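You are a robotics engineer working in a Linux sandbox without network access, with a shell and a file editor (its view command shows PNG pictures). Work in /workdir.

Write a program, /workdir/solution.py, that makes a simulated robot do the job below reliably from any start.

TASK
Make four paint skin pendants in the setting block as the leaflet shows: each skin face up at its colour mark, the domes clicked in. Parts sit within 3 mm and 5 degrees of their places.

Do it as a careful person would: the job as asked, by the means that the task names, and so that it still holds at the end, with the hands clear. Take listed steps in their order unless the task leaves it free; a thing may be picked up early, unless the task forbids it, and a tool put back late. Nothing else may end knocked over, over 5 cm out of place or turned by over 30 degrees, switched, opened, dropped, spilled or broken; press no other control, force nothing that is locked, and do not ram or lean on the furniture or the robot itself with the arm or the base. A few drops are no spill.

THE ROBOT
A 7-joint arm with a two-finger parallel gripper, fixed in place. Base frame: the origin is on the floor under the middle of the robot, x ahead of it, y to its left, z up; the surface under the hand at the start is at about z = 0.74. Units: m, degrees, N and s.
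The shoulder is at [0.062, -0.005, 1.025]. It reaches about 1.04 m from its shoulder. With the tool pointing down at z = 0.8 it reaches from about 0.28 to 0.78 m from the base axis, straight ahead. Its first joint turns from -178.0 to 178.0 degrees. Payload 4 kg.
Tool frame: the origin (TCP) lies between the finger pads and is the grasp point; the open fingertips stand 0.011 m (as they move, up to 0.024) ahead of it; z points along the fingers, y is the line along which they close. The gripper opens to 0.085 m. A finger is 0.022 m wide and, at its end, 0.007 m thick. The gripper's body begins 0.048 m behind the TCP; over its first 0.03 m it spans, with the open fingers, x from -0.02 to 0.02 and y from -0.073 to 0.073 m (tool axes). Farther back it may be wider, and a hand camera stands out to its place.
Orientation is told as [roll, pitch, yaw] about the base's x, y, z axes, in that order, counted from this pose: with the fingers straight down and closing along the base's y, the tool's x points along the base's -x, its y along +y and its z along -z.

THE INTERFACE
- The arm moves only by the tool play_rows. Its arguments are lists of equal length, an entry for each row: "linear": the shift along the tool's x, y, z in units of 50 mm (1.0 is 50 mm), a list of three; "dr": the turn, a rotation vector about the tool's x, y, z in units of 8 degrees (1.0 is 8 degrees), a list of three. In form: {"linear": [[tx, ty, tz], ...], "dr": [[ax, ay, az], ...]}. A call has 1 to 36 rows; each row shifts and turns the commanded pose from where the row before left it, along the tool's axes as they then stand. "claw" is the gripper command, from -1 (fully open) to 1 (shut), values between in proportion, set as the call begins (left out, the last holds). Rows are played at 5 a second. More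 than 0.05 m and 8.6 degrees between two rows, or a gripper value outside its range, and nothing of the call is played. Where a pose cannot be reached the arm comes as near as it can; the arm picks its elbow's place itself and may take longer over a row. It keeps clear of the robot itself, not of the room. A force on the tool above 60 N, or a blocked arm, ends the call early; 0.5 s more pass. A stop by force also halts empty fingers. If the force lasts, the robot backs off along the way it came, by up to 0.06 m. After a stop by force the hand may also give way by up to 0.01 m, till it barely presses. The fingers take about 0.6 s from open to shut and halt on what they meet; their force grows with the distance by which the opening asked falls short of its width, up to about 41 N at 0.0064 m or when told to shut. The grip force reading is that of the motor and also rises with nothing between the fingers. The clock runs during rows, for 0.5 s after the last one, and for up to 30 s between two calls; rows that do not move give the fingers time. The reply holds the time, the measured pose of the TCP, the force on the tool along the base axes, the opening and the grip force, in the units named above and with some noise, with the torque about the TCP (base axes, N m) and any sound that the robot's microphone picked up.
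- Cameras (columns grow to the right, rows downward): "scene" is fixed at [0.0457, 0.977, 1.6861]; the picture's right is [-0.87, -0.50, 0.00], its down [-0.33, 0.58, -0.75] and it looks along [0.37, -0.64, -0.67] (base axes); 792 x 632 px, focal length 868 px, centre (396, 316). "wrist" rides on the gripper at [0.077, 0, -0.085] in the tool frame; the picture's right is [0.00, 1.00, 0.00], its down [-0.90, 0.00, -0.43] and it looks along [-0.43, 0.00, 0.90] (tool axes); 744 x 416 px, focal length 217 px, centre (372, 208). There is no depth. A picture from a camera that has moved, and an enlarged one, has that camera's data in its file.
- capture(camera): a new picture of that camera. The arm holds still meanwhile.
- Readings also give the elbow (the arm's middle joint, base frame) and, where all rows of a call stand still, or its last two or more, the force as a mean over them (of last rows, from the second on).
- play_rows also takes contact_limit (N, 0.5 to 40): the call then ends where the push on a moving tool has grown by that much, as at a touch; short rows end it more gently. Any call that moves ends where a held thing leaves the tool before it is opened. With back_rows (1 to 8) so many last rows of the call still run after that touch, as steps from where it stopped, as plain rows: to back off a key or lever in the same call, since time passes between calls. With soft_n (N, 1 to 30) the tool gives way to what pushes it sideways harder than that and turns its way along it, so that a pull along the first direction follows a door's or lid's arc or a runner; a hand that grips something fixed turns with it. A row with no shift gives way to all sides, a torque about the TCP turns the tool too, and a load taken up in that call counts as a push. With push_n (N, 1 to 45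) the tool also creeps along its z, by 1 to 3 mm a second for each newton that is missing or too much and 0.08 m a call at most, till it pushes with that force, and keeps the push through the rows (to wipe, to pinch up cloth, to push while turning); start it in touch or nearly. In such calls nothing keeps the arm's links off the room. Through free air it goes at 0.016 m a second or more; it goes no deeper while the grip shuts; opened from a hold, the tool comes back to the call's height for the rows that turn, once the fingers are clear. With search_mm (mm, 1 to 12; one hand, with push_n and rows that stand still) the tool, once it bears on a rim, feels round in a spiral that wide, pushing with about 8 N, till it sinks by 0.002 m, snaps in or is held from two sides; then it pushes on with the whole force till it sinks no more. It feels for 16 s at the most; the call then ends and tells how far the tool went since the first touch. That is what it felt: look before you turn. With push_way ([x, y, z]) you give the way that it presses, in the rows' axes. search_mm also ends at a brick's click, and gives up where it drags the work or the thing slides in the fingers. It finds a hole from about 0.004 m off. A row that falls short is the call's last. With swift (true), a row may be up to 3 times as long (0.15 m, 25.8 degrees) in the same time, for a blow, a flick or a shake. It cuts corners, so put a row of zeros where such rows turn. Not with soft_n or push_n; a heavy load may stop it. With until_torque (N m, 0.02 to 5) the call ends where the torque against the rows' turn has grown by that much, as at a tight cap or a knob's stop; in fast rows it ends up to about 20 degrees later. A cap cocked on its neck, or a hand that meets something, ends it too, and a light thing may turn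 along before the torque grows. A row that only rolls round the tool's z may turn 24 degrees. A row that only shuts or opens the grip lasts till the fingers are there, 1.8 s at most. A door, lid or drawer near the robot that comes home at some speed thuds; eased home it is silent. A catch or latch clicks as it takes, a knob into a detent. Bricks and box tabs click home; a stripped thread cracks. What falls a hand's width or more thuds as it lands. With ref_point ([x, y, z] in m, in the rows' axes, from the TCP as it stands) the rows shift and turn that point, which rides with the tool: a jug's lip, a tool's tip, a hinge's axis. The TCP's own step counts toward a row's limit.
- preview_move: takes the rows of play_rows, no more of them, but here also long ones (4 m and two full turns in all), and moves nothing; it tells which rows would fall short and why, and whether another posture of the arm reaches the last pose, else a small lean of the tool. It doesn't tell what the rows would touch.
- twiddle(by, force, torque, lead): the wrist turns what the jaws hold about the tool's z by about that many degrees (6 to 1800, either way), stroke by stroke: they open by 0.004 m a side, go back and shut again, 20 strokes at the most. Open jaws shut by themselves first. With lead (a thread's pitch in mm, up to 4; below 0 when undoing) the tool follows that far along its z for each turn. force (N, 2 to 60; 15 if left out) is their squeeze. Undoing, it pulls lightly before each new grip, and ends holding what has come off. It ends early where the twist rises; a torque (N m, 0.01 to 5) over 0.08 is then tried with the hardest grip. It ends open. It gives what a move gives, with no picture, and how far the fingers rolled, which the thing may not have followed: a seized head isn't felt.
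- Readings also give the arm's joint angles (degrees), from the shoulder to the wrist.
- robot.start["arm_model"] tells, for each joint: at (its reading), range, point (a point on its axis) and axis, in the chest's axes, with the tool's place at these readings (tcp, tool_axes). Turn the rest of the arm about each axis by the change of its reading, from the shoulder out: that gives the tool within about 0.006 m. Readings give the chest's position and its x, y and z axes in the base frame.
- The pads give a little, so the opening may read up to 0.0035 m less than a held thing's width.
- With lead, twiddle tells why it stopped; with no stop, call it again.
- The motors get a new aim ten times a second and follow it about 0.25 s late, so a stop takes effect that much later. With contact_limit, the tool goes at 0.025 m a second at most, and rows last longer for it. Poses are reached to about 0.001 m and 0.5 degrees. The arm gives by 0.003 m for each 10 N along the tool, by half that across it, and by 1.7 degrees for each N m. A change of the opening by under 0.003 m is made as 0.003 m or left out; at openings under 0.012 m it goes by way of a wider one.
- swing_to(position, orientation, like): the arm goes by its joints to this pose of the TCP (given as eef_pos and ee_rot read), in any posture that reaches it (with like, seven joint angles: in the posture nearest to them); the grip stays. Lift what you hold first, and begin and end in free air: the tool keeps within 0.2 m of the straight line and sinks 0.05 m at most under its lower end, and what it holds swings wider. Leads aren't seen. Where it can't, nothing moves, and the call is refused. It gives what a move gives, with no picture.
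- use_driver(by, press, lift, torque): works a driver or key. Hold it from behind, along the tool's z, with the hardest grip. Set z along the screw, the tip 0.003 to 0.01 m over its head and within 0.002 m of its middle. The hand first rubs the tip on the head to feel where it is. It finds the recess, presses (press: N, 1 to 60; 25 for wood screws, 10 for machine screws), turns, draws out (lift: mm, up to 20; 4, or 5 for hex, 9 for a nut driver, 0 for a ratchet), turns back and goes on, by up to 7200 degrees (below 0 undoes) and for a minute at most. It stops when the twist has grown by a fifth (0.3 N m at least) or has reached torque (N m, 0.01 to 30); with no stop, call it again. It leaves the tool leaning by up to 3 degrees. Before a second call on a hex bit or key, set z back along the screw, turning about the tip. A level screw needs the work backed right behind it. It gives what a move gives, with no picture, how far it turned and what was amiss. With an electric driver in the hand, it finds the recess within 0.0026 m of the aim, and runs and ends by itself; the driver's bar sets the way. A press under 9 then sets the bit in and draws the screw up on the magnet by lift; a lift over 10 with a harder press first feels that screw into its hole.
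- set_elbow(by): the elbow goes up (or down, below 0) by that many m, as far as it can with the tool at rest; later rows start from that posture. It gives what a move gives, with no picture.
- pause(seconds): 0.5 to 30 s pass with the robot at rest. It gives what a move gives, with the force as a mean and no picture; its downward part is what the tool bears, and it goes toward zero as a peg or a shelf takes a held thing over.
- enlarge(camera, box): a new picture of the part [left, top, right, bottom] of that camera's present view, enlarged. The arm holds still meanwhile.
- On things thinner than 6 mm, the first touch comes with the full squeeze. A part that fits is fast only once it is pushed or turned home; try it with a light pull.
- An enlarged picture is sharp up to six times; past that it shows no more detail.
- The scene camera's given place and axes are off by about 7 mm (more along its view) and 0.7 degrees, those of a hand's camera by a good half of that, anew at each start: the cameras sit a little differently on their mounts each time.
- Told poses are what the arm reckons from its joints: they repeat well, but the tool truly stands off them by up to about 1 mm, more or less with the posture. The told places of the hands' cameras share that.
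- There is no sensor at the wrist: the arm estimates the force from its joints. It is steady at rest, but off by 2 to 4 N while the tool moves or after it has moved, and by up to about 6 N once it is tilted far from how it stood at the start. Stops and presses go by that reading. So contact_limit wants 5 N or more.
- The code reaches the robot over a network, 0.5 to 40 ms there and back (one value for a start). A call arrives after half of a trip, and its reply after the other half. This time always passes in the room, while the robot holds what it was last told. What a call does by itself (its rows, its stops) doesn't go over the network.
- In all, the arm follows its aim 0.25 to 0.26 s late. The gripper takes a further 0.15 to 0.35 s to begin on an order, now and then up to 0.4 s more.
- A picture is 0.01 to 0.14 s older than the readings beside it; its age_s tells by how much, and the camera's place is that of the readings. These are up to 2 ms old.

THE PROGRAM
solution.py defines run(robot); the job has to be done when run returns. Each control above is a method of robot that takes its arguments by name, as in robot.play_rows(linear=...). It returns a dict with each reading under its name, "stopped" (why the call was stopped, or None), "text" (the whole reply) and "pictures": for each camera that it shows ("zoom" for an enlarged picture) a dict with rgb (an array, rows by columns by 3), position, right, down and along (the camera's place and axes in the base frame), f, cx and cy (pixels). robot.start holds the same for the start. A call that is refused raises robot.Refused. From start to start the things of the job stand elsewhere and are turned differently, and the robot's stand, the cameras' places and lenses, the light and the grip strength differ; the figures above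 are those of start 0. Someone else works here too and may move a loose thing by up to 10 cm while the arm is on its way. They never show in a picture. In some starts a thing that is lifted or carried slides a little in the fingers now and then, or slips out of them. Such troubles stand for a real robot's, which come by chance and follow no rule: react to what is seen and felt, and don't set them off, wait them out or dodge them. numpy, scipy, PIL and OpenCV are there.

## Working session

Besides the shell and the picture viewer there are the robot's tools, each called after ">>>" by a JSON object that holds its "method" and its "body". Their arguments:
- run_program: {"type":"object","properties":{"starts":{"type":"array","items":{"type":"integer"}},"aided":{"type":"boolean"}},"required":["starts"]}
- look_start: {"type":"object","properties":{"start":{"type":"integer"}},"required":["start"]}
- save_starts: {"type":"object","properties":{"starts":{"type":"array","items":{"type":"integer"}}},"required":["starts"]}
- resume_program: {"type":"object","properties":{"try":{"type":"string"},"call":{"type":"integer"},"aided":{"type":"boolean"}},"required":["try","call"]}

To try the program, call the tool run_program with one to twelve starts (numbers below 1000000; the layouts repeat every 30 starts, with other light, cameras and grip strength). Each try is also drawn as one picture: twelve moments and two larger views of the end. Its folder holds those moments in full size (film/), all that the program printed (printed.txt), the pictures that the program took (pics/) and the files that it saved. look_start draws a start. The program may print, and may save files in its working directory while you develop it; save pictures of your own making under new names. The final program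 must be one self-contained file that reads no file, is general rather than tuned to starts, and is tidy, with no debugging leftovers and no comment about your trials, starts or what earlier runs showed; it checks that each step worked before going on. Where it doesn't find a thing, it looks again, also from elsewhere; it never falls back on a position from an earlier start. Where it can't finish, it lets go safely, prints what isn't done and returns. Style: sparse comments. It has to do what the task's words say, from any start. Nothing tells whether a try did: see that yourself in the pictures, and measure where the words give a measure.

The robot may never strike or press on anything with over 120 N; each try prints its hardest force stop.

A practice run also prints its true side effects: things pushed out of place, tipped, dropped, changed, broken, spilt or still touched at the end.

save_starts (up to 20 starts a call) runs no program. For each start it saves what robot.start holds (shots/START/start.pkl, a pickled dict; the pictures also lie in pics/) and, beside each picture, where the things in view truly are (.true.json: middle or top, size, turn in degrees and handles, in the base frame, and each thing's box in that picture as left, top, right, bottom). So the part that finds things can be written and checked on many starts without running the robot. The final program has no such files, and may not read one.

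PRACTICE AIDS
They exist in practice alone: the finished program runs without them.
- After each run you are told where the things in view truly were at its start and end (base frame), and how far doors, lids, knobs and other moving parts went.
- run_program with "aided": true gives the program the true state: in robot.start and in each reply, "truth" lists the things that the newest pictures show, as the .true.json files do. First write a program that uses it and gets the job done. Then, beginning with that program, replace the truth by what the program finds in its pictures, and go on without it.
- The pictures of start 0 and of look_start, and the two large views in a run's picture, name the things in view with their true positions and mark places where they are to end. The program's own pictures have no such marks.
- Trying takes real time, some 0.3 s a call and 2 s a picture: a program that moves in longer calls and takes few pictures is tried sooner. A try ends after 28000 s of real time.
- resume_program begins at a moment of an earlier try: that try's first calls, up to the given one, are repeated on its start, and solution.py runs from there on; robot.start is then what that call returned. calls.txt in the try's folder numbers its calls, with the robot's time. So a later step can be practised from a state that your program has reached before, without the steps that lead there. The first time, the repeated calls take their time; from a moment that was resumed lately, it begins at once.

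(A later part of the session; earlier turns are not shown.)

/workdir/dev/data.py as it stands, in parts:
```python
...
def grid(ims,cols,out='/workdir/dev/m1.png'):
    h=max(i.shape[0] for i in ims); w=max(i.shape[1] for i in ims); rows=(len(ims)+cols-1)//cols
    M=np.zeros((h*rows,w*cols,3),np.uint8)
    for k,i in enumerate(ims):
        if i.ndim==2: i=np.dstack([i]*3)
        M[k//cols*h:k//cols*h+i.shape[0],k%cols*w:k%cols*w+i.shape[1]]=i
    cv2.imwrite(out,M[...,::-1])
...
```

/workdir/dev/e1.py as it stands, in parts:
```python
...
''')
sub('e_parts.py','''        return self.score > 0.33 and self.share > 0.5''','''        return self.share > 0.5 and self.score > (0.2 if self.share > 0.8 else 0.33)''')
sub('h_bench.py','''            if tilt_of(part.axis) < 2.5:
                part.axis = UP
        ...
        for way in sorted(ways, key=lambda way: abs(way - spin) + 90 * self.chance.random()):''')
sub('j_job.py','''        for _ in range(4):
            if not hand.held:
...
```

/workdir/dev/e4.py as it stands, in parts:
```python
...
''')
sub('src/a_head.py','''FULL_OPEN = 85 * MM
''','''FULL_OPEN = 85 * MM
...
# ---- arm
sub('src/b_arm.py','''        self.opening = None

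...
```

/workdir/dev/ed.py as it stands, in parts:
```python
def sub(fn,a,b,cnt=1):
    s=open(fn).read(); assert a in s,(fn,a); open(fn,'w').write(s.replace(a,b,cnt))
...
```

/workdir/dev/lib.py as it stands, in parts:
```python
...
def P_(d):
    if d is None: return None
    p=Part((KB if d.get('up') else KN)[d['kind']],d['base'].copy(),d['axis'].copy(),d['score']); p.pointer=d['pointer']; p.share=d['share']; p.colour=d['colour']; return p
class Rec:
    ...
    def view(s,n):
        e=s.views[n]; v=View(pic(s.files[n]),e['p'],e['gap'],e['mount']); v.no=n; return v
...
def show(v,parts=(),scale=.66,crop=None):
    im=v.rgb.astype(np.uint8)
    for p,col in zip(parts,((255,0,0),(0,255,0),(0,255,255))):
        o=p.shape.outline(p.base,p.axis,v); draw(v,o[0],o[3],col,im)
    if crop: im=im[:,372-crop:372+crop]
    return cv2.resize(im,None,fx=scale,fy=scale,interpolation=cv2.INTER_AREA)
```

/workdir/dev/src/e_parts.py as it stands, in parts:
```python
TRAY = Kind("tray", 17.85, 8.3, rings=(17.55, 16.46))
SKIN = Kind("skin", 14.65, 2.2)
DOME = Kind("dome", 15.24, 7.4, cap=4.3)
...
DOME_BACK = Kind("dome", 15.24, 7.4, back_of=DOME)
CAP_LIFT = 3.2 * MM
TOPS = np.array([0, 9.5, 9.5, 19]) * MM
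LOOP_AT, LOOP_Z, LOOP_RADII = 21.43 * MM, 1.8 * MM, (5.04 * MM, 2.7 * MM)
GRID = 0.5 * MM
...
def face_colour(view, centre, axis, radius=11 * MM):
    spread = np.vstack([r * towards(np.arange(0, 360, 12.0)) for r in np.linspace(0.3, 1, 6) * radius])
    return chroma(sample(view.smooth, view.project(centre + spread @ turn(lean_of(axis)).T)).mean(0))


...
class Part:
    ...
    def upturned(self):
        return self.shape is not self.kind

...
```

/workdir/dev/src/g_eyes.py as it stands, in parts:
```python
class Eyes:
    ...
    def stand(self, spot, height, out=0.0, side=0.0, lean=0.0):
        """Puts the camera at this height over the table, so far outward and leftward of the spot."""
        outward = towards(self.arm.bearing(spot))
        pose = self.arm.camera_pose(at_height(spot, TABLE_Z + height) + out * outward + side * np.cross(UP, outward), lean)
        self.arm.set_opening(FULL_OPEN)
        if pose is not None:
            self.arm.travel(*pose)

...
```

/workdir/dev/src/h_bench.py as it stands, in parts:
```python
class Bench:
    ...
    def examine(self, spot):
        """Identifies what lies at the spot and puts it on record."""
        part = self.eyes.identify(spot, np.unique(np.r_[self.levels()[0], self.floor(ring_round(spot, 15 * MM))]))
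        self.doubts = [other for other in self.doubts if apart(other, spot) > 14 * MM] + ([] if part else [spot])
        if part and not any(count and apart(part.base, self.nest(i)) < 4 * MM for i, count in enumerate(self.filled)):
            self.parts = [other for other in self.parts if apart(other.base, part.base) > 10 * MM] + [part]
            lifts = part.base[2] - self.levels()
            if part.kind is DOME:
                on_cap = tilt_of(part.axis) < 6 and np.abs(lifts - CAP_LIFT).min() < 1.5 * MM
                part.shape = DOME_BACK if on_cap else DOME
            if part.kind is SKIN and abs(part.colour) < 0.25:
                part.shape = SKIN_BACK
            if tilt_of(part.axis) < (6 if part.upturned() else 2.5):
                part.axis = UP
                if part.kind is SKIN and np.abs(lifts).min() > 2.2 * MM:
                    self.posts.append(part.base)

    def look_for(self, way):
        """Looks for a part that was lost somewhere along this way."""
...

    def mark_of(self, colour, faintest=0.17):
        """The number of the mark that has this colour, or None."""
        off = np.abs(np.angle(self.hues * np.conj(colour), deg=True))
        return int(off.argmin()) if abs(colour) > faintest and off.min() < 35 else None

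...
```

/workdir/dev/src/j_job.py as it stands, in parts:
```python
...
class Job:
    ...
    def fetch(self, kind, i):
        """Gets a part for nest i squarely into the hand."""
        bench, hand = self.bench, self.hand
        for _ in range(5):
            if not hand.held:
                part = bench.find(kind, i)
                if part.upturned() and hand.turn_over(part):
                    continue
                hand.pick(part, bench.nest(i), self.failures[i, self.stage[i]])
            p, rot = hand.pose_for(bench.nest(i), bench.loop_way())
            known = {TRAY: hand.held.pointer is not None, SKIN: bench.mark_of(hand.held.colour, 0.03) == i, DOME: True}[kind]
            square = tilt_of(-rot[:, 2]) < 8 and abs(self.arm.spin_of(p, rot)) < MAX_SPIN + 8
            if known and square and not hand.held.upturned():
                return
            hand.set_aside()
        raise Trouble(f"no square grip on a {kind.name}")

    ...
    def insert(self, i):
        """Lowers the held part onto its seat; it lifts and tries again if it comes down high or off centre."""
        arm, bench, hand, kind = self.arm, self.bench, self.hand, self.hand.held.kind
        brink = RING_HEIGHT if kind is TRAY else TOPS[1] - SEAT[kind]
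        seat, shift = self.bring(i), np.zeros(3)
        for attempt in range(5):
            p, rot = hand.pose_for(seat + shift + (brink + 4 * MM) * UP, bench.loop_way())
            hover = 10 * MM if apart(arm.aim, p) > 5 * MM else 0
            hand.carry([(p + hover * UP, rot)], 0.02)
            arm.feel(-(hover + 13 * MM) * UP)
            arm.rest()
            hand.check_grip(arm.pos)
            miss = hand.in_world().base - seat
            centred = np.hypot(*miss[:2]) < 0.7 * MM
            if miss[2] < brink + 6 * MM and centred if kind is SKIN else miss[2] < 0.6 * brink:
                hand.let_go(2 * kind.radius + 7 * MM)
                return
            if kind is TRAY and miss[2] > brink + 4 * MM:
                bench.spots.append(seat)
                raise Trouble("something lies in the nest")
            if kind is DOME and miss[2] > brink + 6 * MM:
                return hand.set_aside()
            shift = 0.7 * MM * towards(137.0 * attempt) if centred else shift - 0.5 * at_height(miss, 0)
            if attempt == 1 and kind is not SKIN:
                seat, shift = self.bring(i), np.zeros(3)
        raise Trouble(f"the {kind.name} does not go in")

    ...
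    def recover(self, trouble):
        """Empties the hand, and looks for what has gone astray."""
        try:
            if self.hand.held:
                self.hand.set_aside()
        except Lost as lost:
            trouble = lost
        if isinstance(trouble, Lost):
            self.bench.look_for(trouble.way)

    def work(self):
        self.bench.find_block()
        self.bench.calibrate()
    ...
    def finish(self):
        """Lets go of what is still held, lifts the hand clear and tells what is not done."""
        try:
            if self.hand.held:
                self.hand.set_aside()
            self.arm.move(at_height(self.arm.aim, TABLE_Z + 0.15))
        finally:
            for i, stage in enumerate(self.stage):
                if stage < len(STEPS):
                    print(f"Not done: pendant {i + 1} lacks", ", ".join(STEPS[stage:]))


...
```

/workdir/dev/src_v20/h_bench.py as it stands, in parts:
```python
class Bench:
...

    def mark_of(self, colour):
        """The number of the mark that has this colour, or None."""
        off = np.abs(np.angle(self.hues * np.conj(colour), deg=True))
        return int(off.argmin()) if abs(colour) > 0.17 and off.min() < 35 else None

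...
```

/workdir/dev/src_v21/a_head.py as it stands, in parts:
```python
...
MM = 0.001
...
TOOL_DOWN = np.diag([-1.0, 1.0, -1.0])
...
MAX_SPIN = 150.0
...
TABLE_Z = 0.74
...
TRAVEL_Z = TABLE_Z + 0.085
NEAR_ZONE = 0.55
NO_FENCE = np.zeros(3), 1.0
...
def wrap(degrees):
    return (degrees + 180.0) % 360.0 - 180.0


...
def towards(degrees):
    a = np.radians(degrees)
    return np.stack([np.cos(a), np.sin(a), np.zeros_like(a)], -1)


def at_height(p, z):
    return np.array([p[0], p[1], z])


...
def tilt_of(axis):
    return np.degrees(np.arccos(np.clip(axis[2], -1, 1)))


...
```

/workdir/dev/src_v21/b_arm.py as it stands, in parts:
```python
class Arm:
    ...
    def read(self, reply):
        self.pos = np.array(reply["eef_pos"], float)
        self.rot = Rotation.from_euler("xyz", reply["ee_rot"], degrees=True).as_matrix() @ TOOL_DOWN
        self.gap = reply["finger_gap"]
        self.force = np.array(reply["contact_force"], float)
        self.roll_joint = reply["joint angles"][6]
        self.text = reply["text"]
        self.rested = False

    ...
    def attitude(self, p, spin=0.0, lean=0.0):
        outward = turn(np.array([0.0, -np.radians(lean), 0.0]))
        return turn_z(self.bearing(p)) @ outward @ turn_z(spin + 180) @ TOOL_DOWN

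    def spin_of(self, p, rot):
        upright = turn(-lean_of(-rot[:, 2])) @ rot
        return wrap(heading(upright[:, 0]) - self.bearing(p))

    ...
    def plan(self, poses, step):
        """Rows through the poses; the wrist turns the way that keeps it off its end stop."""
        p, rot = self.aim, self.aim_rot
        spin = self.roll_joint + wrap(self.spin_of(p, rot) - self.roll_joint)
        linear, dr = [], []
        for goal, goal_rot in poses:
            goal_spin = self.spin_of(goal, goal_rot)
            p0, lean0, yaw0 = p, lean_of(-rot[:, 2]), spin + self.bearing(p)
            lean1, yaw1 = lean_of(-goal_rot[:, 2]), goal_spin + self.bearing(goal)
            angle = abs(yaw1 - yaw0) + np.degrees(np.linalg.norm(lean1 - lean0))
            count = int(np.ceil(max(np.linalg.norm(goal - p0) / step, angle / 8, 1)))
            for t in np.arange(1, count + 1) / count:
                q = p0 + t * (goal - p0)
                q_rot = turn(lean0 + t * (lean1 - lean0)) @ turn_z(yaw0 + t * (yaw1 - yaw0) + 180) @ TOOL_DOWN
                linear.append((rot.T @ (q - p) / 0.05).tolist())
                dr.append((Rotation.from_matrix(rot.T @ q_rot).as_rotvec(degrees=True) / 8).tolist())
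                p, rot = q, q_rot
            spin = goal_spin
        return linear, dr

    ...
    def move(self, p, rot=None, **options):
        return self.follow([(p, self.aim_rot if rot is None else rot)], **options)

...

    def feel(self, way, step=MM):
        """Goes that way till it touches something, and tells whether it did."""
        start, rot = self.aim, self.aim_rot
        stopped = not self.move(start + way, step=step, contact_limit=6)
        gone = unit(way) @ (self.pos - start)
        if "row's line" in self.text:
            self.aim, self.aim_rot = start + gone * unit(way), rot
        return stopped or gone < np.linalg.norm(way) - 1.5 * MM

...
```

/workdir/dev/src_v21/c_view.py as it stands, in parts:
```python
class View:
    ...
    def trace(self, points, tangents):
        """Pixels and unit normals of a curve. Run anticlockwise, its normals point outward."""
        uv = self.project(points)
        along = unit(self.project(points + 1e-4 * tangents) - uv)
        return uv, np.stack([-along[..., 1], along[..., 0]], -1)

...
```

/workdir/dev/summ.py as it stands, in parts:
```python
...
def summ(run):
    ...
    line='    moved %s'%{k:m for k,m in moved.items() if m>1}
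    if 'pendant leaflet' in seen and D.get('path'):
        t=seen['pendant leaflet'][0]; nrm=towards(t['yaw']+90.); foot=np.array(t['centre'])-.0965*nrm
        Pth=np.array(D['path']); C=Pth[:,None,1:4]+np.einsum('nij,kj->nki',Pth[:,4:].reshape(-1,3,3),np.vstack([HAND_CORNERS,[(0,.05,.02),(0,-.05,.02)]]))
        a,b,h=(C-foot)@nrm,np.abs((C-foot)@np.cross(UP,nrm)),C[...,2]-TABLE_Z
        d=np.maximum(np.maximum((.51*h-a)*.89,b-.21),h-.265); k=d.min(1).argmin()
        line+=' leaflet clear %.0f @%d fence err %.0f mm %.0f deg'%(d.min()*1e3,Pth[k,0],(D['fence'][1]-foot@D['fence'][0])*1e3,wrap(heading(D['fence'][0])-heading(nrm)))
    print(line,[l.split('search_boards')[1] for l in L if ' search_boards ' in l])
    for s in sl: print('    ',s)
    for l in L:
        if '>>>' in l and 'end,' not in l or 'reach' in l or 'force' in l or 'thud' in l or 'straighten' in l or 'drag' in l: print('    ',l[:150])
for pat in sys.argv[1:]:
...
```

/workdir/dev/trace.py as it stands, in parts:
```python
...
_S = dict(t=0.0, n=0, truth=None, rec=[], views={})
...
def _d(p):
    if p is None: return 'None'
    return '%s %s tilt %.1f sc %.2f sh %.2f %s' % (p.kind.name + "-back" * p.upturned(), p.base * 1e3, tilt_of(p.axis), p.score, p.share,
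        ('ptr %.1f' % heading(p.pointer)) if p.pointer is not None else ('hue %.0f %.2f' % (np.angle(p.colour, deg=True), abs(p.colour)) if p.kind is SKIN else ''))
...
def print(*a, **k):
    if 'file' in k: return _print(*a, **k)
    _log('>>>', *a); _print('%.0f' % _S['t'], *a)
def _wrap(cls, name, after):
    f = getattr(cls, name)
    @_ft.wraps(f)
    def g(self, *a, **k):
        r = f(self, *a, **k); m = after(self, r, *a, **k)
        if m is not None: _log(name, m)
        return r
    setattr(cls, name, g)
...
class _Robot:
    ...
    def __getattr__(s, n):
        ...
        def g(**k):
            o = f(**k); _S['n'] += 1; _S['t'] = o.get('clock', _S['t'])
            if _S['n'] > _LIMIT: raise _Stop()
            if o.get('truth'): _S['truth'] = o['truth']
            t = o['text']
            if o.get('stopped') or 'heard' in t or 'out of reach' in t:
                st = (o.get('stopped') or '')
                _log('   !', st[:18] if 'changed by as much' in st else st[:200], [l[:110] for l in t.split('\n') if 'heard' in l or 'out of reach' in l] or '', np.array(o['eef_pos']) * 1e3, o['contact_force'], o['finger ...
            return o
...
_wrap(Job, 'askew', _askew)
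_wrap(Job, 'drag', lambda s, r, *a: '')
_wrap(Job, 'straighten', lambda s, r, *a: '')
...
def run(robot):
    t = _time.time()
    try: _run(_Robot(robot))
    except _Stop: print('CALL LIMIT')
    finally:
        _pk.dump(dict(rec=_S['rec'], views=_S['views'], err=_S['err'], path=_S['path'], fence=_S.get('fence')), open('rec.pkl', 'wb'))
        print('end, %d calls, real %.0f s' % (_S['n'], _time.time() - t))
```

>>> {"method": "run_program", "body": {"starts": [85,16], "aided": true}}

```text
start 85: the program ran to its end; ended at 8 s after 1 calls; force stops 0; side effects: none; picture: runs/026_start85/film.png
truly, at the start (base frame, m): setting block middle [0.54, 0.25, 0.753], turned -66.0 degrees; pendant tray middle [0.534, 0.426, 0.754], turned -173.0 degrees; pink paint skin disc middle [0.565, 0.052, 0.76], turned -86.0 degrees; pendant tray middle [0.623, 0.603, 0.754], turned -31.0 degrees; blue paint skin disc middle [0.505, -0.015, 0.76], turned -86.0 degrees; pendant tray middle [0.625, 0.453, 0.754], turned 70.0 degrees; orange paint skin disc middle [0.57, -0.01, 0.76], turned -86.0 degrees; pendant tray middle [0.546, 0.527, 0.754], turned 4.0 degrees; green paint skin disc middle [0.5, 0.047, 0.76], turned -86.0 degrees; clear dome middle [0.509, -0.077, 0.755], turned -86.0 degrees; clear dome middle [0.514, -0.138, 0.755], turned -86.0 degrees; clear dome middle [0.622, -0.069, 0.753], turned -177.0 degrees; clear dome middle [0.574, -0.158, 0.755], turned -169.0 degrees; paint skin board middle [0.542, -0.04, 0.749], turned -86.0 degrees
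truly, at the end (base frame, m): setting block middle [0.54, 0.25, 0.753], turned -66.0 degrees; pendant tray middle [0.534, 0.426, 0.754], turned -173.0 degrees; pink paint skin disc middle [0.565, 0.052, 0.76], turned -86.0 degrees; pendant tray middle [0.623, 0.603, 0.754], turned -31.0 degrees; blue paint skin disc middle [0.505, -0.015, 0.76], turned -86.0 degrees; pendant tray middle [0.625, 0.453, 0.754], turned 70.0 degrees; orange paint skin disc middle [0.57, -0.01, 0.76], turned -86.0 degrees; pendant tray middle [0.546, 0.527, 0.754], turned 4.0 degrees; green paint skin disc middle [0.5, 0.047, 0.76], turned -86.0 degrees; clear dome middle [0.509, -0.077, 0.755], turned -86.0 degrees; clear dome middle [0.514, -0.138, 0.755], turned -86.0 degrees; clear dome middle [0.622, -0.069, 0.753], turned -177.0 degrees; clear dome middle [0.574, -0.158, 0.755], turned -169.0 degrees; paint skin board middle [0.542, -0.04, 0.749], turned -86.0 degrees
[124.3, -43.3, 81.6, 87.2, 43.3, 97.7, 141.4] [0.4696, -0.0303, 1.0727]
None 7.9 [-4.5, 13.9, 0.1, 85.5, -0.2, 80.7, -0.1] [0.4699, -0.0307, 1.0726] None clock: 7.9
eef_pos: [0.4699, -0.0307, 1.0726]
ee_rot: [-0.1, 0.0, 175.3]
contact_force: [-1.5, 1.7, 0.2]
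ft_torque: [-0.06, -0.16, 0.14]
finger_gap: 0.0852
grasp_force: 0.1
joint angles: [-4.5, 13.9,

start 16: the program ran to its end; ended at 8 s after 1 calls; force stops 0; side effects: none; picture: runs/026_start16/film.png
truly, at the start (base frame, m): setting block middle [0.562, 0.254, 0.753], turned -44.0 degrees; pendant tray middle [0.688, 0.506, 0.751], turned 50.0 degrees; pink paint skin disc middle [0.621, 0.051, 0.76], turned -86.0 degrees; pendant tray middle [0.583, 0.428, 0.754], turned 133.0 degrees; blue paint skin disc middle [0.56, -0.015, 0.76], turned -86.0 degrees; pendant tray middle [0.658, 0.431, 0.754], turned -87.0 degrees; orange paint skin disc middle [0.625, -0.011, 0.76], turned -86.0 degrees; pendant tray middle [0.656, 0.58, 0.754], turned -62.0 degrees; green paint skin disc middle [0.556, 0.047, 0.76], turned -86.0 degrees; clear dome middle [0.533, -0.09, 0.755], turned 62.0 degrees; clear dome middle [0.569, -0.139, 0.755], turned -86.0 degrees; clear dome middle [0.579, -0.057, 0.755], turned -177.0 degrees; clear dome middle [0.671, -0.166, 0.753], turned 152.0 degrees; paint skin board middle [0.597, -0.041, 0.749], turned -86.0 degrees
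truly, at the end (base frame, m): setting block middle [0.562, 0.254, 0.753], turned -44.0 degrees; pendant tray middle [0.688, 0.506, 0.751], turned 50.0 degrees; pink paint skin disc middle [0.621, 0.051, 0.76], turned -86.0 degrees; pendant tray middle [0.583, 0.428, 0.754], turned 133.0 degrees; blue paint skin disc middle [0.56, -0.015, 0.76], turned -86.0 degrees; pendant tray middle [0.658, 0.431, 0.754], turned -87.0 degrees; orange paint skin disc middle [0.625, -0.011, 0.76], turned -86.0 degrees; pendant tray middle [0.656, 0.58, 0.754], turned -62.0 degrees; green paint skin disc middle [0.556, 0.047, 0.76], turned -86.0 degrees; clear dome middle [0.533, -0.09, 0.755], turned 62.0 degrees; clear dome middle [0.569, -0.139, 0.755], turned -86.0 degrees; clear dome middle [0.579, -0.057, 0.755], turned -177.0 degrees; clear dome middle [0.671, -0.166, 0.753], turned 152.0 degrees; paint skin board middle [0.597, -0.041, 0.749], turned -86.0 degrees
[122.8, -43.9, 79.6, 90.1, 43.5, 97.0, 139.5] [0.4592, -0.0296, 1.0656]
None 7.8 [-3.0, 12.7, 1.8, 88.4, -0.4, 79.1, 0.1] [0.4592, -0.0296, 1.0651] None clock: 7.8
eef_pos: [0.4592, -0.0296, 1.0651]
ee_rot: [0.0, -0.2, 175.2]
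contact_force: [0.4, 0.0, -0.2]
ft_torque: [-0.05, 0.05, 0.08]
finger_gap: 0.0853
grasp_force: 0.1
joint angles: [-3.0, 12.7, 1
```

```bash
cd /workdir/dev; awk -v A=395 -v B=530 '{n=substr($2,2)+0; if(n>=A&&n<=B) print}' ../runs/025_start86/trace.txt | grep -v "  check_held" | cut -c1-170; echo; awk -v A=325 -v B=430 '{n=substr($2,2)+0; if(n>=A&&n<=B) print}' ../runs/025_start87/trace.txt  | cut -c1-170
```

```text
 485.4 #398   grip skin [ 221.3 -586.2  757.7] tilt 0.1 sc 0.64 sh 0.99 hue -145 0.42 d [-0. -0.  0.] dt 0.1
 492.2 #404 check_held base [-0.1  0.  21.9] axis [-0.1 -0.1] gap 28.4 
 492.2 #404 free_places [ 221.3 -586.2  757.7]
 499.6 #406    ! stopped in row 17:  [ 221.4 -587.1  779.7] [-0.3, 2.0, 1.1] 0.0284
 499.6 #406 let_go at [ 221.5 -587.1  757.8] spin -56 lean 0.1
 512.6 #418 identify [ 221.3 -586.2] -> skin [ 220.8 -586.9  757.6] tilt 0.8 sc 0.54 sh 0.97 hue -145 0.45
 512.6 #418 plan_grip skin lean 0 slant 0 spin -1 h -2.0
 519.1 #422   grip skin [ 220.8 -587.   757.6] tilt 0.0 sc 0.64 sh 0.96 hue -145 0.45 d [-0.1 -0.1  0. ] dt 0.0
 526.7 #428 check_held base [ 0.3  0.  21.6] axis [-0.1 -0.1] gap 29.2 
 526.7 #428 free_places [ 221.3 -586.2  757.7]
 533.1 #430    ! stopped in row 17:  [ 221.9 -586.6  778.9] [-1.1, 0.6, 0.7] 0.0292
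 533.1 #430 let_go at [ 221.8 -586.8  757.3] spin -56 lean 0.4
 545.2 #442 identify [ 221.3 -586.2] -> skin [ 221.3 -587.   757.8] tilt 0.6 sc 0.53 sh 0.97 hue -145 0.46
 545.2 #442 plan_grip skin lean 0 slant 0 spin -1 h -2.0
 551.9 #446   grip skin [ 221.2 -586.9  757.8] tilt 0.0 sc 0.68 sh 0.98 hue -145 0.46 d [-0.1  0.1  0. ] dt 0.0
 559.2 #452 check_held base [-0.1 -0.  21.6] axis [0.2 0.1] gap 28.8 
 559.2 #452 free_places [ 221.3 -587.   757.8]
 566.0 #454    ! stopped in row 17:  [ 221.6 -587.3  779.4] [-0.4, 0.1, -0.5] 0.0288
 566.0 #454 let_go at [ 221.6 -587.3  757.8] spin -56 lean 0.2
 579.3 #466 identify [ 221.3 -587. ] -> skin [ 221.2 -587.2  757.9] tilt 0.8 sc 0.52 sh 0.97 hue -145 0.45
 579.3 #466 plan_grip skin lean 0 slant 0 spin -1 h -2.0
 586.4 #470   grip skin [ 221.1 -587.1  757.8] tilt 0.1 sc 0.69 sh 0.99 hue -145 0.45 d [-0.  0. -0.] dt 0.1
 593.8 #476 check_held base [ 0.4  0.  21.3] axis [-0.2 -0.2] gap 28.8 
 593.8 #476 free_places [ 220.8 -586.9  757.6]
 600.1 #478    ! stopped in row 16:  [ 221.1 -586.9  779.3] [-1.0, 1.6, 0.7] 0.0288
 600.1 #478 let_go at [ 220.9 -587.2  758. ] spin -56 lean 0.3
 612.4 #490 identify [ 220.8 -586.9] -> skin [ 220.6 -587.3  757.9] tilt 0.6 sc 0.52 sh 0.98 hue -144 0.43
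 612.4 #490 plan_grip skin lean 0 slant 0 spin -1 h -2.0
 619.1 #494   grip skin [ 220.8 -587.3  757.9] tilt 0.0 sc 0.66 sh 0.98 hue -144 0.43 d [0.2 0.  0. ] dt 0.0
 626.5 #500 check_held base [ 0.3  0.  21.4] axis [0.1 0.1] gap 28.8 
 626.5 #500 free_places [ 221.2 -587.2  757.9]
 633.1 #502    ! stopped in row 17:  [ 221.3 -586.8  779.2] [-0.8, 1.1, 0.0] 0.0288
 633.1 #502 let_go at [ 221.  -587.1  757.8] spin -56 lean 0.2
 645.2 #514 identify [ 221.2 -587.2] -> skin [ 220.6 -587.   757.8] tilt 0.9 sc 0.52 sh 0.96 hue -143 0.42
 645.2 #514 >>> Pendant 2, skin: no square grip on a skin.
 645.2 #514 take_step =========== 1 [2, 1, 1, 1]
 645.2 #514 plan_grip skin lean 0 slant 0 spin -16 h -2.0
 651.5 #518   grip skin [ 220.8 -586.9  757.8] tilt 0.0 sc 0.66 sh 1.00 hue -143 0.42 d [ 0.1  0.1 -0. ] dt 0.0
 658.9 #524 check_held base [ 0.5  0.  21.7] axis [-0.  -0.3] gap 29.2 
 662.7 #527 see_block True nest 1 [ 425.1 -485.8  763.9] yaw 139.5
 662.7 #528   bring tray [ 425.4 -485.9  763.8] tilt 0.0 sc 0.78 sh 0.93  d [ 0.3 -0.1 -0. ] dt 0.0
 662.7 #529 check_held base [ 0.5  0.1 21.6] axis [-0.  -0.3] gap 29.2 
 662.7 #529 bring seat [ 425.4 -485.9  767. ]

 391.5 #325   review tray [597.  179.9 763.6] tilt 1.2 sc 0.81 sh 0.85  d [-0.   0.9  0.7] dt 1.2
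 391.5 #325 review loop 1.0
 391.5 #325 take_step =========== 3 [1, 1, 1, 1]
 391.5 #325 plan_grip skin lean 0 slant 0 spin 2 h -2.0
 395.8 #329   grip skin [586.5 -93.2 757.2] tilt 0.0 sc 0.63 sh 0.99 hue -27 0.45 d [ 0.2  0.  -0. ] dt 0.0
 402.4 #335   check_held skin [586.3 -93.3 803. ] tilt 0.7 sc 0.61 sh 0.80 hue -27 0.45 d [-0.1 -0.1  0. ] dt 0.7
 402.4 #335   check_held skin [586.4 -93.3 803.2] tilt 0.3 sc 0.44 sh 0.79 hue -27 0.45 d [-0.  -0.1  0.2] dt 0.3
 402.4 #335   check_held skin [586.  -93.1 802.7] tilt 2.5 sc 0.64 sh 0.99 hue -27 0.45 d [-0.5  0.1 -0.3] dt 2.5
 402.4 #335 check_held base [-0.3  0.1 22.3] axis [ 0.4 -0.4] gap 28.8 
 407.6 #338 see_block True nest 0 [433.8 119.3 763.1] yaw 20.0
 407.6 #339   bring tray [433.9 118.9 763.1] tilt 0.0 sc 0.73 sh 0.96  d [ 0.2 -0.3  0. ] dt 0.0
 407.6 #340   check_held skin [448.1  82.8 803.2] tilt 0.1 sc 0.60 sh 0.77 hue -24 0.31 d [-0.  0.  0.] dt 0.1
 407.6 #340   check_held skin [448.   83.  803.6] tilt 0.2 sc 0.43 sh 0.75 hue -24 0.31 d [-0.1  0.2  0.4] dt 0.1
 407.6 #340   check_held skin [448.   82.7 803.3] tilt 2.1 sc 0.65 sh 0.98 hue -24 0.31 d [-0.1 -0.1  0.1] dt 2.1
 407.6 #340 check_held base [-0.4 -0.  22.2] axis [1.5 1.3] gap 28.8 
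 407.6 #340 bring seat [433.9 118.9 766.3]
 413.0 #342    ! stopped in row 15:  [433.7 119.1 797.3] [-1.2, 0.5, 0.4] 0.0288
 414.0 #343 let_go at [434.  119.5 775.1] spin 91 lean 2.0
 422.4 #349 see_block True nest 0 [433.8 119.6 763.3] yaw 19.9
 428.9 #358   review tray [433.5 119.4 763.5] tilt 0.7 sc 0.75 sh 0.96  d [-0.3 -0.2  0.1] dt 0.7
 428.9 #358 review loop -0.1
 428.9 #358 askew None
 428.9 #358 take_step =========== 0 [2, 1, 1, 1]
 428.9 #358 plan_grip skin lean 0 slant 0 spin 3 h -2.0
 435.0 #362   grip skin [ 521.1 -155.3  757. ] tilt 0.1 sc 0.62 sh 0.99 hue -146 0.45 d [-0.2 -0.4  0. ] dt 0.1
 441.7 #368   check_held skin [ 521.1 -155.1  803.5] tilt 0.6 sc 0.64 sh 0.86 hue -146 0.45 d [ 0.4 -0.1 -0.1] dt 0.5
 441.7 #368   check_held skin [ 520.7 -155.2  802.9] tilt 0.2 sc 0.59 sh 0.80 hue -146 0.45 d [ 0.  -0.1 -0.6] dt 0.1
 441.7 #368   check_held skin [ 520.6 -155.   802.8] tilt 2.5 sc 0.72 sh 0.97 hue -146 0.45 d [-0.1  0.1 -0.8] dt 2.5
 441.7 #368 check_held base [ 0.2 -0.1 21.5] axis [0.4 0.7] gap 28.8 
 447.2 #371 see_block True nest 1 [488.2 139.1 763.2] yaw 20.0
 447.2 #372   bring tray [488.8 139.4 763.2] tilt 0.0 sc 0.72 sh 0.97  d [ 0.6  0.3 -0. ] dt 0.0
 447.2 #373   check_held skin [501.9 101.9 804.2] tilt 0.1 sc 0.69 sh 0.88 hue -140 0.28 d [-0.   0.1  0.1] dt 0.1
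 447.2 #373   check_held skin [501.9 101.9 804.3] tilt 0.2 sc 0.52 sh 0.88 hue -140 0.28 d [-0.1  0.1  0.2] dt 0.1
 447.2 #373   check_held skin [502.1 101.5 803.7] tilt 1.7 sc 0.71 sh 0.98 hue -140 0.28 d [ 0.1 -0.3 -0.4] dt 1.7
 447.2 #373 check_held base [ 0.3 -0.1 21.4] axis [0.4 0.7] gap 28.8 
 447.2 #373 bring seat [488.8 139.4 766.4]
 452.2 #375    ! stopped in row 15:  [490.3 139.1 796.9] [-1.4, -0.2, 1.2] 0.0288
 455.7 #378    ! stopped in row 6:   [488.5 139.8 796.7] [-1.1, -0.3, 0.2] 0.0288
 459.2 #381    ! stopped in row 6:   [488.5 138.3 796.7] [-1.7, 1.1, -1.4] 0.0288
 462.5 #384    ! stopped in row 5:   [488.3 138.3 796.7] [-2.6, 1.2, 0.3] 0.0288
 466.0 #387    ! stopped in row 6:   [488.7 139.9 796.9] [-1.2, 0.3, 0.1] 0.0288
 467.0 #388 >>> Pendant 2, skin: the skin does not go in.
 467.0 #388 free_places [586.3 -93.2 757.2]
 473.7 #390    ! stopped in row 17:  [586.3 -93.6 778.4] [-1.6, -0.6, 0.4] 0.0288
 473.7 #390 let_go at [586.3 -93.1 757. ] spin 119 lean 0.8
 487.1 #402 identify [586.3 -93.2] -> skin [585.9 -92.4 757. ] tilt 0.8 sc 0.50 sh 0.96 hue -144 0.44
 487.1 #402 take_step =========== 1 [2, 1, 1, 1]
 487.1 #402 plan_grip skin lean 0 slant 0 spin 2 h -2.0
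 493.7 #406   grip skin [585.9 -92.9 757. ] tilt 0.1 sc 0.66 sh 1.00 hue -144 0.44 d [ 0.  -0.5  0. ] dt 0.1
 500.5 #412   check_held skin [586.1 -92.8 803.2] tilt 0.2 sc 0.66 sh 0.88 hue -144 0.44 d [ 0.2 -0.  -0.1] dt 0.1
 500.5 #412   check_held skin [586.1 -92.8 803.1] tilt 0.3 sc 0.55 sh 0.89 hue -144 0.44 d [ 0.1 -0.  -0.1] dt 0.2
 500.5 #412   check_held skin [585.7 -92.8 802.4] tilt 1.8 sc 0.68 sh 0.96 hue -144 0.44 d [-0.3  0.  -0.8] dt 1.7
 500.5 #412 check_held base [ 0.   0.  21.8] axis [-0.   0.1] gap 29.1 
 505.5 #415 see_block True nest 1 [488.3 139.4 763.3] yaw 20.0
 505.5 #416   bring tray [489.1 139.7 763.3] tilt 0.0 sc 0.71 sh 0.93  d [ 0.9  0.3 -0. ] dt 0.0
 505.5 #417   check_held skin [501.7 102.  803.2] tilt 0.1 sc 0.61 sh 0.86 hue -137 0.19 d [0. 0. 0.] dt 0.1
 505.5 #417   check_held skin [501.7 102.  803.2] tilt 0.0 sc 0.51 sh 0.88 hue -137 0.19 d [0.  0.1 0. ] dt 0.1
 505.5 #417   check_held skin [501.8 101.8 802.7] tilt 1.3 sc 0.67 sh 0.99 hue -137 0.19 d [ 0.1 -0.2 -0.5] dt 1.4
 505.5 #417 check_held base [ 0.1  0.  21.8] axis [0.1 0.1] gap 29.1 
 505.5 #417 bring seat [489.1 139.7 766.5]
 510.8 #419    ! stopped in row 17:  [489.7 139.  796.7] [-1.4, -0.3, 1.0] 0.0291
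 514.1 #422    ! stopped in row 5:   [488.2 139.5 796.5] [-1.1, 0.1, -0.4] 0.0291
 517.8 #425    ! stopped in row 7:   [489.6 140.  796.6] [-0.1, 0.1, 0.0] 0.0291
 518.8 #426 let_go at [489.6 140.1 774.9] spin 91 lean 0.1
```

View /workdir/runs/025_start72/film.png

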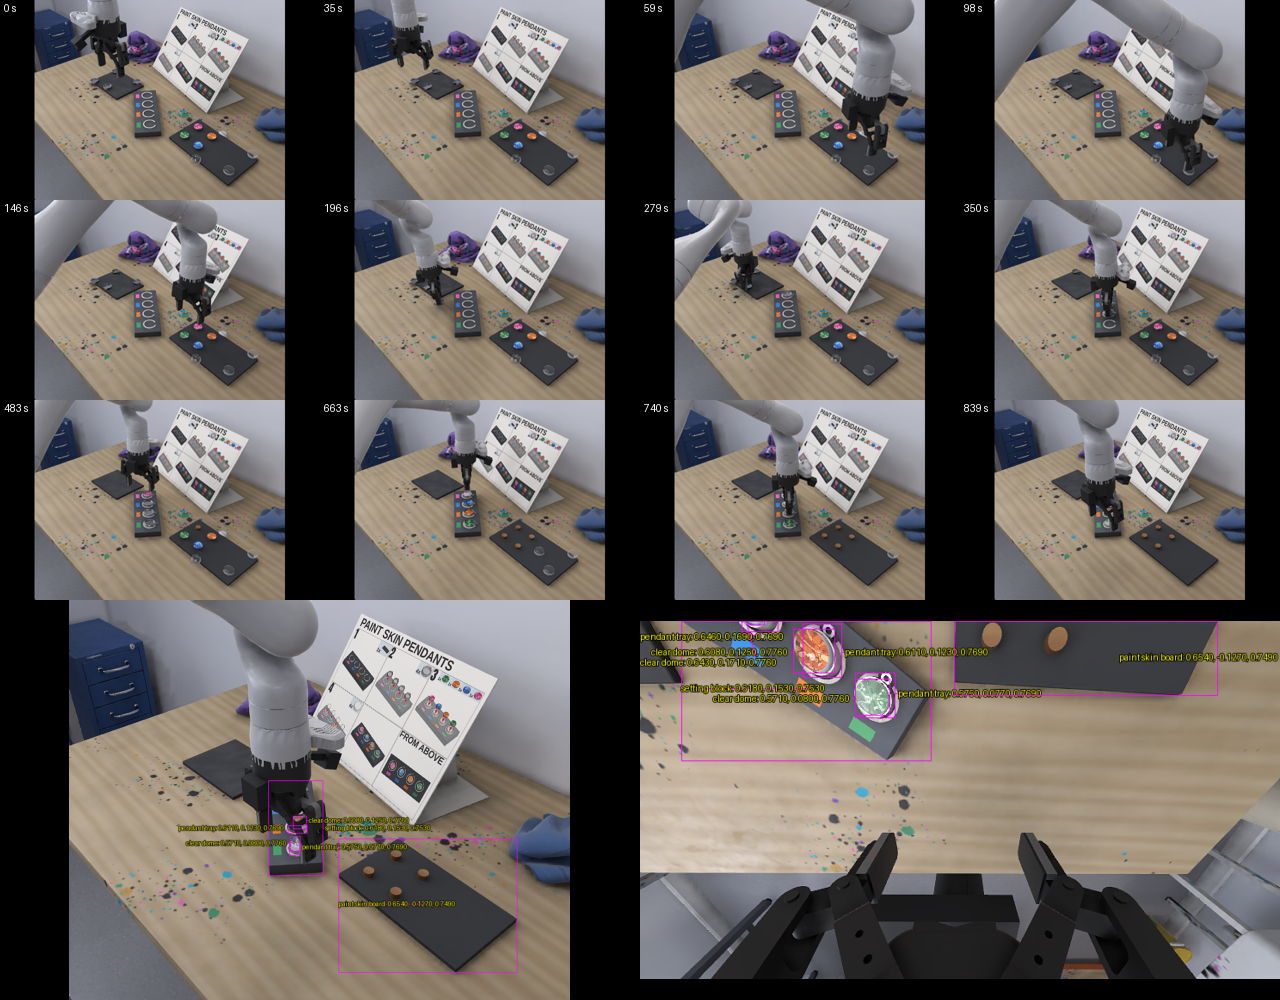

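```bash
cd /workdir/dev; grep calibrate ../runs/025_start86/trace.txt; cat > t5.py <<'E'
from lib import *
R=Rec('025_start86'); ims=[]
ch=[e for e in R.rec if e['who']=='check_held' and e['part']['kind']=='skin'][::3]
for e in ch:
    v=R.view(e['views'][0]); p=P_(e['result']); c=face_colour(v,p.base,p.axis)
    print(e['views'],'was %.0f'%np.angle(e['part']['colour'],deg=True),'now %.0f %.2f'%(np.angle(c,deg=True),abs(c)))
    if e['views'][0] in (404,428,524,529): ims.append(show(v,[p],.6))
grid(ims,2)
E
python t5.py
```

```text
  25.4 #23 calibrate [ 0.1 -1.   1.6] [-0.1  0.1  0.3] [ 407.1 -461.5  764.2  139.6] hues [ -25.9 -146.8   20.   125.1]
[371] was -22 now -7 0.18
[376] was -7 now -17 0.28
[404] was -145 now -90 0.05
[428] was -145 now -96 0.05
[452] was -145 now -103 0.06
[476] was -145 now -100 0.06
[500] was -144 now -98 0.06
[524] was -143 now -133 0.21
[529] was -133 now -129 0.16
[557] was 21 now 15 0.32
[562] was 15 now 14 0.34
[590] was 122 now 47 0.09
[614] was 122 now 47 0.09
[638] was 122 now 49 0.09
[662] was 122 now 47 0.09
[686] was 123 now 49 0.09
[710] was 122 now 109 0.19
[715] was 109 now 88 0.11
```

View /workdir/dev/m1.png

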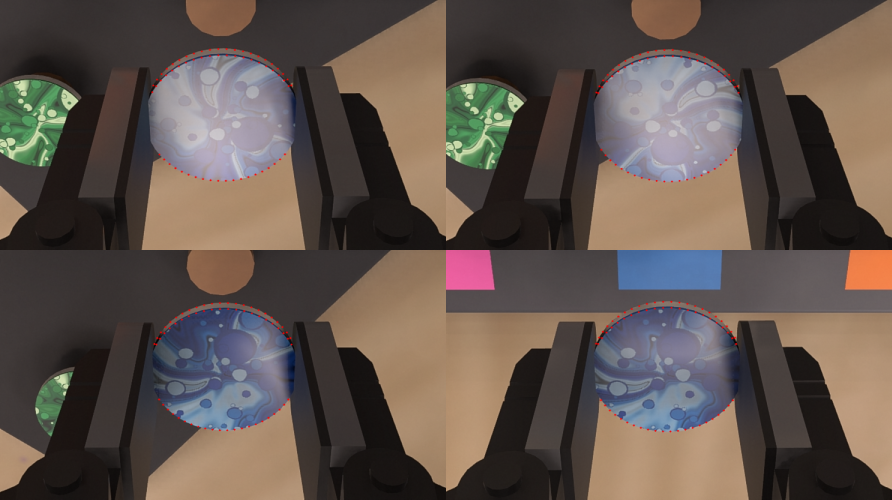

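```bash
cd /workdir/dev; cat > t6.py <<'E'
from lib import *
import re
rows=[]
for run in sorted(glob.glob('/workdir/runs/019*')+glob.glob('/workdir/runs/020*')+glob.glob('/workdir/runs/025*')):
    R=Rec(run); L=open(run+'/trace.txt').read().split('\n')
    hues=np.array([float(x) for x in [l for l in L if 'calibrate' in l][0].split('hues [')[1].strip('] ').split()])
    steps=[(int(l.split()[1][1:]),int(l.split('=========== ')[1][0]),eval(l.split('=========== ')[1][2:])) for l in L if 'take_step' in l]
    for e in R.rec:
        if e['who']!='review': continue
        n=e['views'][-1]; st=[s for s in steps if s[0]>=n][0]; i=st[1]; stage=st[2][i]
        p=P_(e['result']); cs=sorted((face_colour(R.view(k),p.base+TRAY.wall*UP,UP,8*MM) for k in e['views']),key=abs)
        rows.append((run[-7:],n,i,stage,[abs(c) for c in cs],[wrap(np.angle(c,deg=True)-hues[i]) for c in cs]))
for stage in (1,2,5):
    S=np.array([r[4] for r in rows if r[3]==stage]); H=np.abs([r[5] for r in rows if r[3]==stage])
    print(stage,len(S)); print(np.c_[np.percentile(S,[0,3,10,50,90,97,100],axis=0),np.percentile(H,[0,3,10,50,90,97,100],axis=0)])
for r in rows:
    if r[3] in(2,5) and (r[4][1]<.27 or abs(r[5][1])>20) or r[3]==1 and r[4][2]>.15: print(r[:4],np.round(r[4],2),np.round(r[5]))
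E
python t6.py
```

```text
1 101
[[  0.     0.01   0.02   0.86   5.23   5.18]
 [  0.     0.01   0.03   6.92  13.6    6.3 ]
 [  0.     0.02   0.03  13.95  23.86  17.25]
 [  0.01   0.04   0.06  80.65  88.61  85.82]
 [  0.05   0.08   0.09 152.08 158.72 156.13]
 [  0.09   0.12   0.13 170.38 169.37 170.69]
 [  0.1    0.13   0.17 179.66 179.24 175.96]]
2 104
[[ 0.1   0.31  0.32  0.05  0.03  0.04]
 [ 0.12  0.32  0.34  0.26  0.18  0.27]
 [ 0.13  0.33  0.35  0.89  0.47  0.54]
 [ 0.24  0.42  0.45  4.11  3.58  3.77]
 [ 0.36  0.58  0.6   9.99  5.49  6.05]
 [ 0.49  0.6   0.62 12.34  6.64  6.89]
 [ 0.59  0.65  0.66 14.03 11.29 11.82]]
5 102
[[ 0.07  0.25  0.25  0.2   1.29  0.54]
 [ 0.09  0.25  0.26  0.58  1.46  1.03]
 [ 0.11  0.26  0.27  1.04  1.87  1.71]
 [ 0.19  0.37  0.38  4.21  4.89  5.09]
 [ 0.31  0.5   0.52 10.7   7.28  7.37]
 [ 0.39  0.52  0.53 17.   10.53 10.4 ]
 [ 0.5   0.55  0.56 19.71 13.22 14.27]]
('start61', 701, 3, 5) [0.18 0.25 0.25] [-18. -13. -12.]
('start62', 857, 3, 5) [0.12 0.27 0.27] [16. -2. -3.]
('start63', 753, 3, 5) [0.13 0.25 0.26] [-2. -5. -6.]
('start64', 770, 3, 5) [0.2  0.26 0.27] [-8. -7. -6.]
('start65', 672, 3, 5) [0.07 0.25 0.26] [-3. -5. -5.]
('start66', 742, 3, 5) [0.16 0.26 0.27] [ 1. -2. -2.]
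('start69', 687, 3, 5) [0.08 0.25 0.25] [-20. -10. -10.]
('start70', 743, 3, 5) [0.09 0.27 0.29] [13. -6. -5.]
('start71', 1019, 3, 5) [0.24 0.27 0.28] [-4. -5. -6.]
('start74', 767, 3, 5) [0.14 0.26 0.27] [ 3. -3. -4.]
('start75', 689, 3, 5) [0.15 0.26 0.27] [ 1. -4. -3.]
('start76', 778, 3, 5) [0.1  0.25 0.26] [-1. -3. -4.]
('start81', 675, 3, 5) [0.11 0.27 0.29] [-3. -7. -6.]
('start82', 702, 3, 5) [0.1  0.26 0.28] [-10.  -9.  -7.]
('start84', 751, 3, 5) [0.1  0.26 0.28] [-2. -7. -7.]
('start86', 210, 0, 1) [0.09 0.12 0.17] [28. 36. 42.]
('start86', 251, 1, 1) [0.09 0.13 0.16] [151. 159. 163.]
('start86', 1045, 3, 5) [0.22 0.26 0.26] [-18. -11. -14.]
('start87', 724, 3, 5) [0.1  0.26 0.26] [-17.  -9.  -9.]
('start88', 671, 3, 5) [0.21 0.26 0.27] [-3. -5. -3.]
```

```bash
cd /workdir/dev/src; cat > ../e2.py <<'E'
from ed import *
sub('b_arm.py','''        self.roll_joint = reply["joint angles"][6]
''','''        self.joints = reply["joint angles"]
''')
sub('b_arm.py','''        spin = self.roll_joint + wrap(self.spin_of(p, rot) - self.roll_joint)''','''        spin = self.joints[6] + wrap(self.spin_of(p, rot) - self.joints[6])''')
sub('b_arm.py','''    def feel(self, way''','''    def square_up(self):
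        """Swings the arm into its plain posture: elbow up, and all joints far from their end stops."""
        bearing = float(self.bearing(self.pos))
        for radius in (0.4, 0.33, 0.47):
            p = at_height(self.shoulder + radius * towards(bearing), CLEAR_Z)
            angles = Rotation.from_matrix(self.attitude(p) @ TOOL_DOWN).as_euler("xyz", degrees=True)
            try:
                self.read(self.robot.swing_to(position=p.tolist(), orientation=angles.tolist(),
                                              like=[bearing, 20, 0, 90, 0, 70, 0]))
            except self.robot.Refused:
                continue
            self.aim, self.aim_rot = self.pos, self.rot
            return

    def feel(self, way''')
sub('a_head.py','''NEAR_ZONE =''','''CLEAR_Z = TABLE_Z + 0.3
NEAR_ZONE =''')
sub('e_parts.py','''CAP_LIFT = 3.2 * MM
''','''CAP_LIFT = 3.2 * MM
PALE = 0.24
''')
sub('h_bench.py','''abs(part.colour) < 0.25''','''abs(part.colour) < PALE''')
sub('h_bench.py','''    def mark_of(self, colour, faintest=0.17):''','''    def mark_of(self, colour):''')
sub('h_bench.py','''abs(colour) > faintest''','''abs(colour) > PALE''')
sub('j_job.py','''            known = {TRAY: hand.held.pointer is not None, SKIN: bench.mark_of(hand.held.colour, 0.03) == i, DOME: True}[kind]
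            square = tilt_of(-rot[:, 2]) < 8 and abs(self.arm.spin_of(p, rot)) < MAX_SPIN + 8
            if known and square and not hand.held.upturned():
''','''            held = hand.held
            wrong = held.upturned() or kind is TRAY and held.pointer is None or bench.mark_of(held.colour) not in (i, None)
            if not wrong and tilt_of(-rot[:, 2]) < 8 and abs(self.arm.spin_of(p, rot)) < MAX_SPIN + 8:
''')
sub('j_job.py','''np.hypot(*miss[:2]) < 0.7 * MM''','''np.hypot(*miss[:2]) < (0.7 + 0.2 * attempt) * MM''')
sub('j_job.py','''        """Empties the hand, and looks for what has gone astray."""
        try:''','''        """Empties the hand, frees a cramped arm, and looks for what has gone astray."""
        arm, cramped = self.arm, "at its end" in self.arm.text
        try:''')
sub('j_job.py','''        if isinstance(trouble, Lost):
            self.bench.look_for(trouble.way)

    def work(self):
''','''        if cramped:
            arm.move(at_height(arm.aim, TRAVEL_Z + 0.07))
            arm.square_up()
        if isinstance(trouble, Lost):
            self.bench.look_for(trouble.way)

    def work(self):
        self.arm.square_up()
''')
sub('j_job.py','''            self.arm.move(at_height(self.arm.aim, TABLE_Z + 0.15))
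''','''            self.eyes.stand(self.bench.block.centre if self.bench.block else self.arm.pos, 0.28)
''')
E
PYTHONPATH=.. python ../e2.py; cd ..
python - <<'E'
s=open('/workdir/dev/trace.py').read()
s=s.replace("            if o.get('truth'):","            if 'joint angles' in o: _S.setdefault('J',[]).append([_S['n']]+list(o['joint angles']))\n            if o.get('truth'):")
s=s.replace("fence=_S.get('fence'))","fence=_S.get('fence'), J=_S.get('J'))")
s=s.replace("_wrap(Job, 'drag'","_wrap(Arm, 'square_up', lambda s, r: '%s from %s' % (s.joints, s.robot.start['joint angles']))\n_wrap(Hand, 'turn_over', lambda s, r, p: '%s %s' % (r, _d(p)))\n_wrap(Job, 'drag'")
open('/workdir/dev/trace.py','w').write(s)
s=open('/workdir/dev/summ.py').read()
s=s.replace("    for s in sl:","    if D.get('J'): J=np.array(D['J'])[:,1:]; print('    J',J.min(0).round(),J.max(0).round())\n    for s in sl:").replace("or 'drag' in l","or 'drag' in l or 'turn_over' in l")
open('/workdir/dev/summ.py','w').write(s)
E
./build.sh trace.py
```

```text
1687 /workdir/solution.py
```

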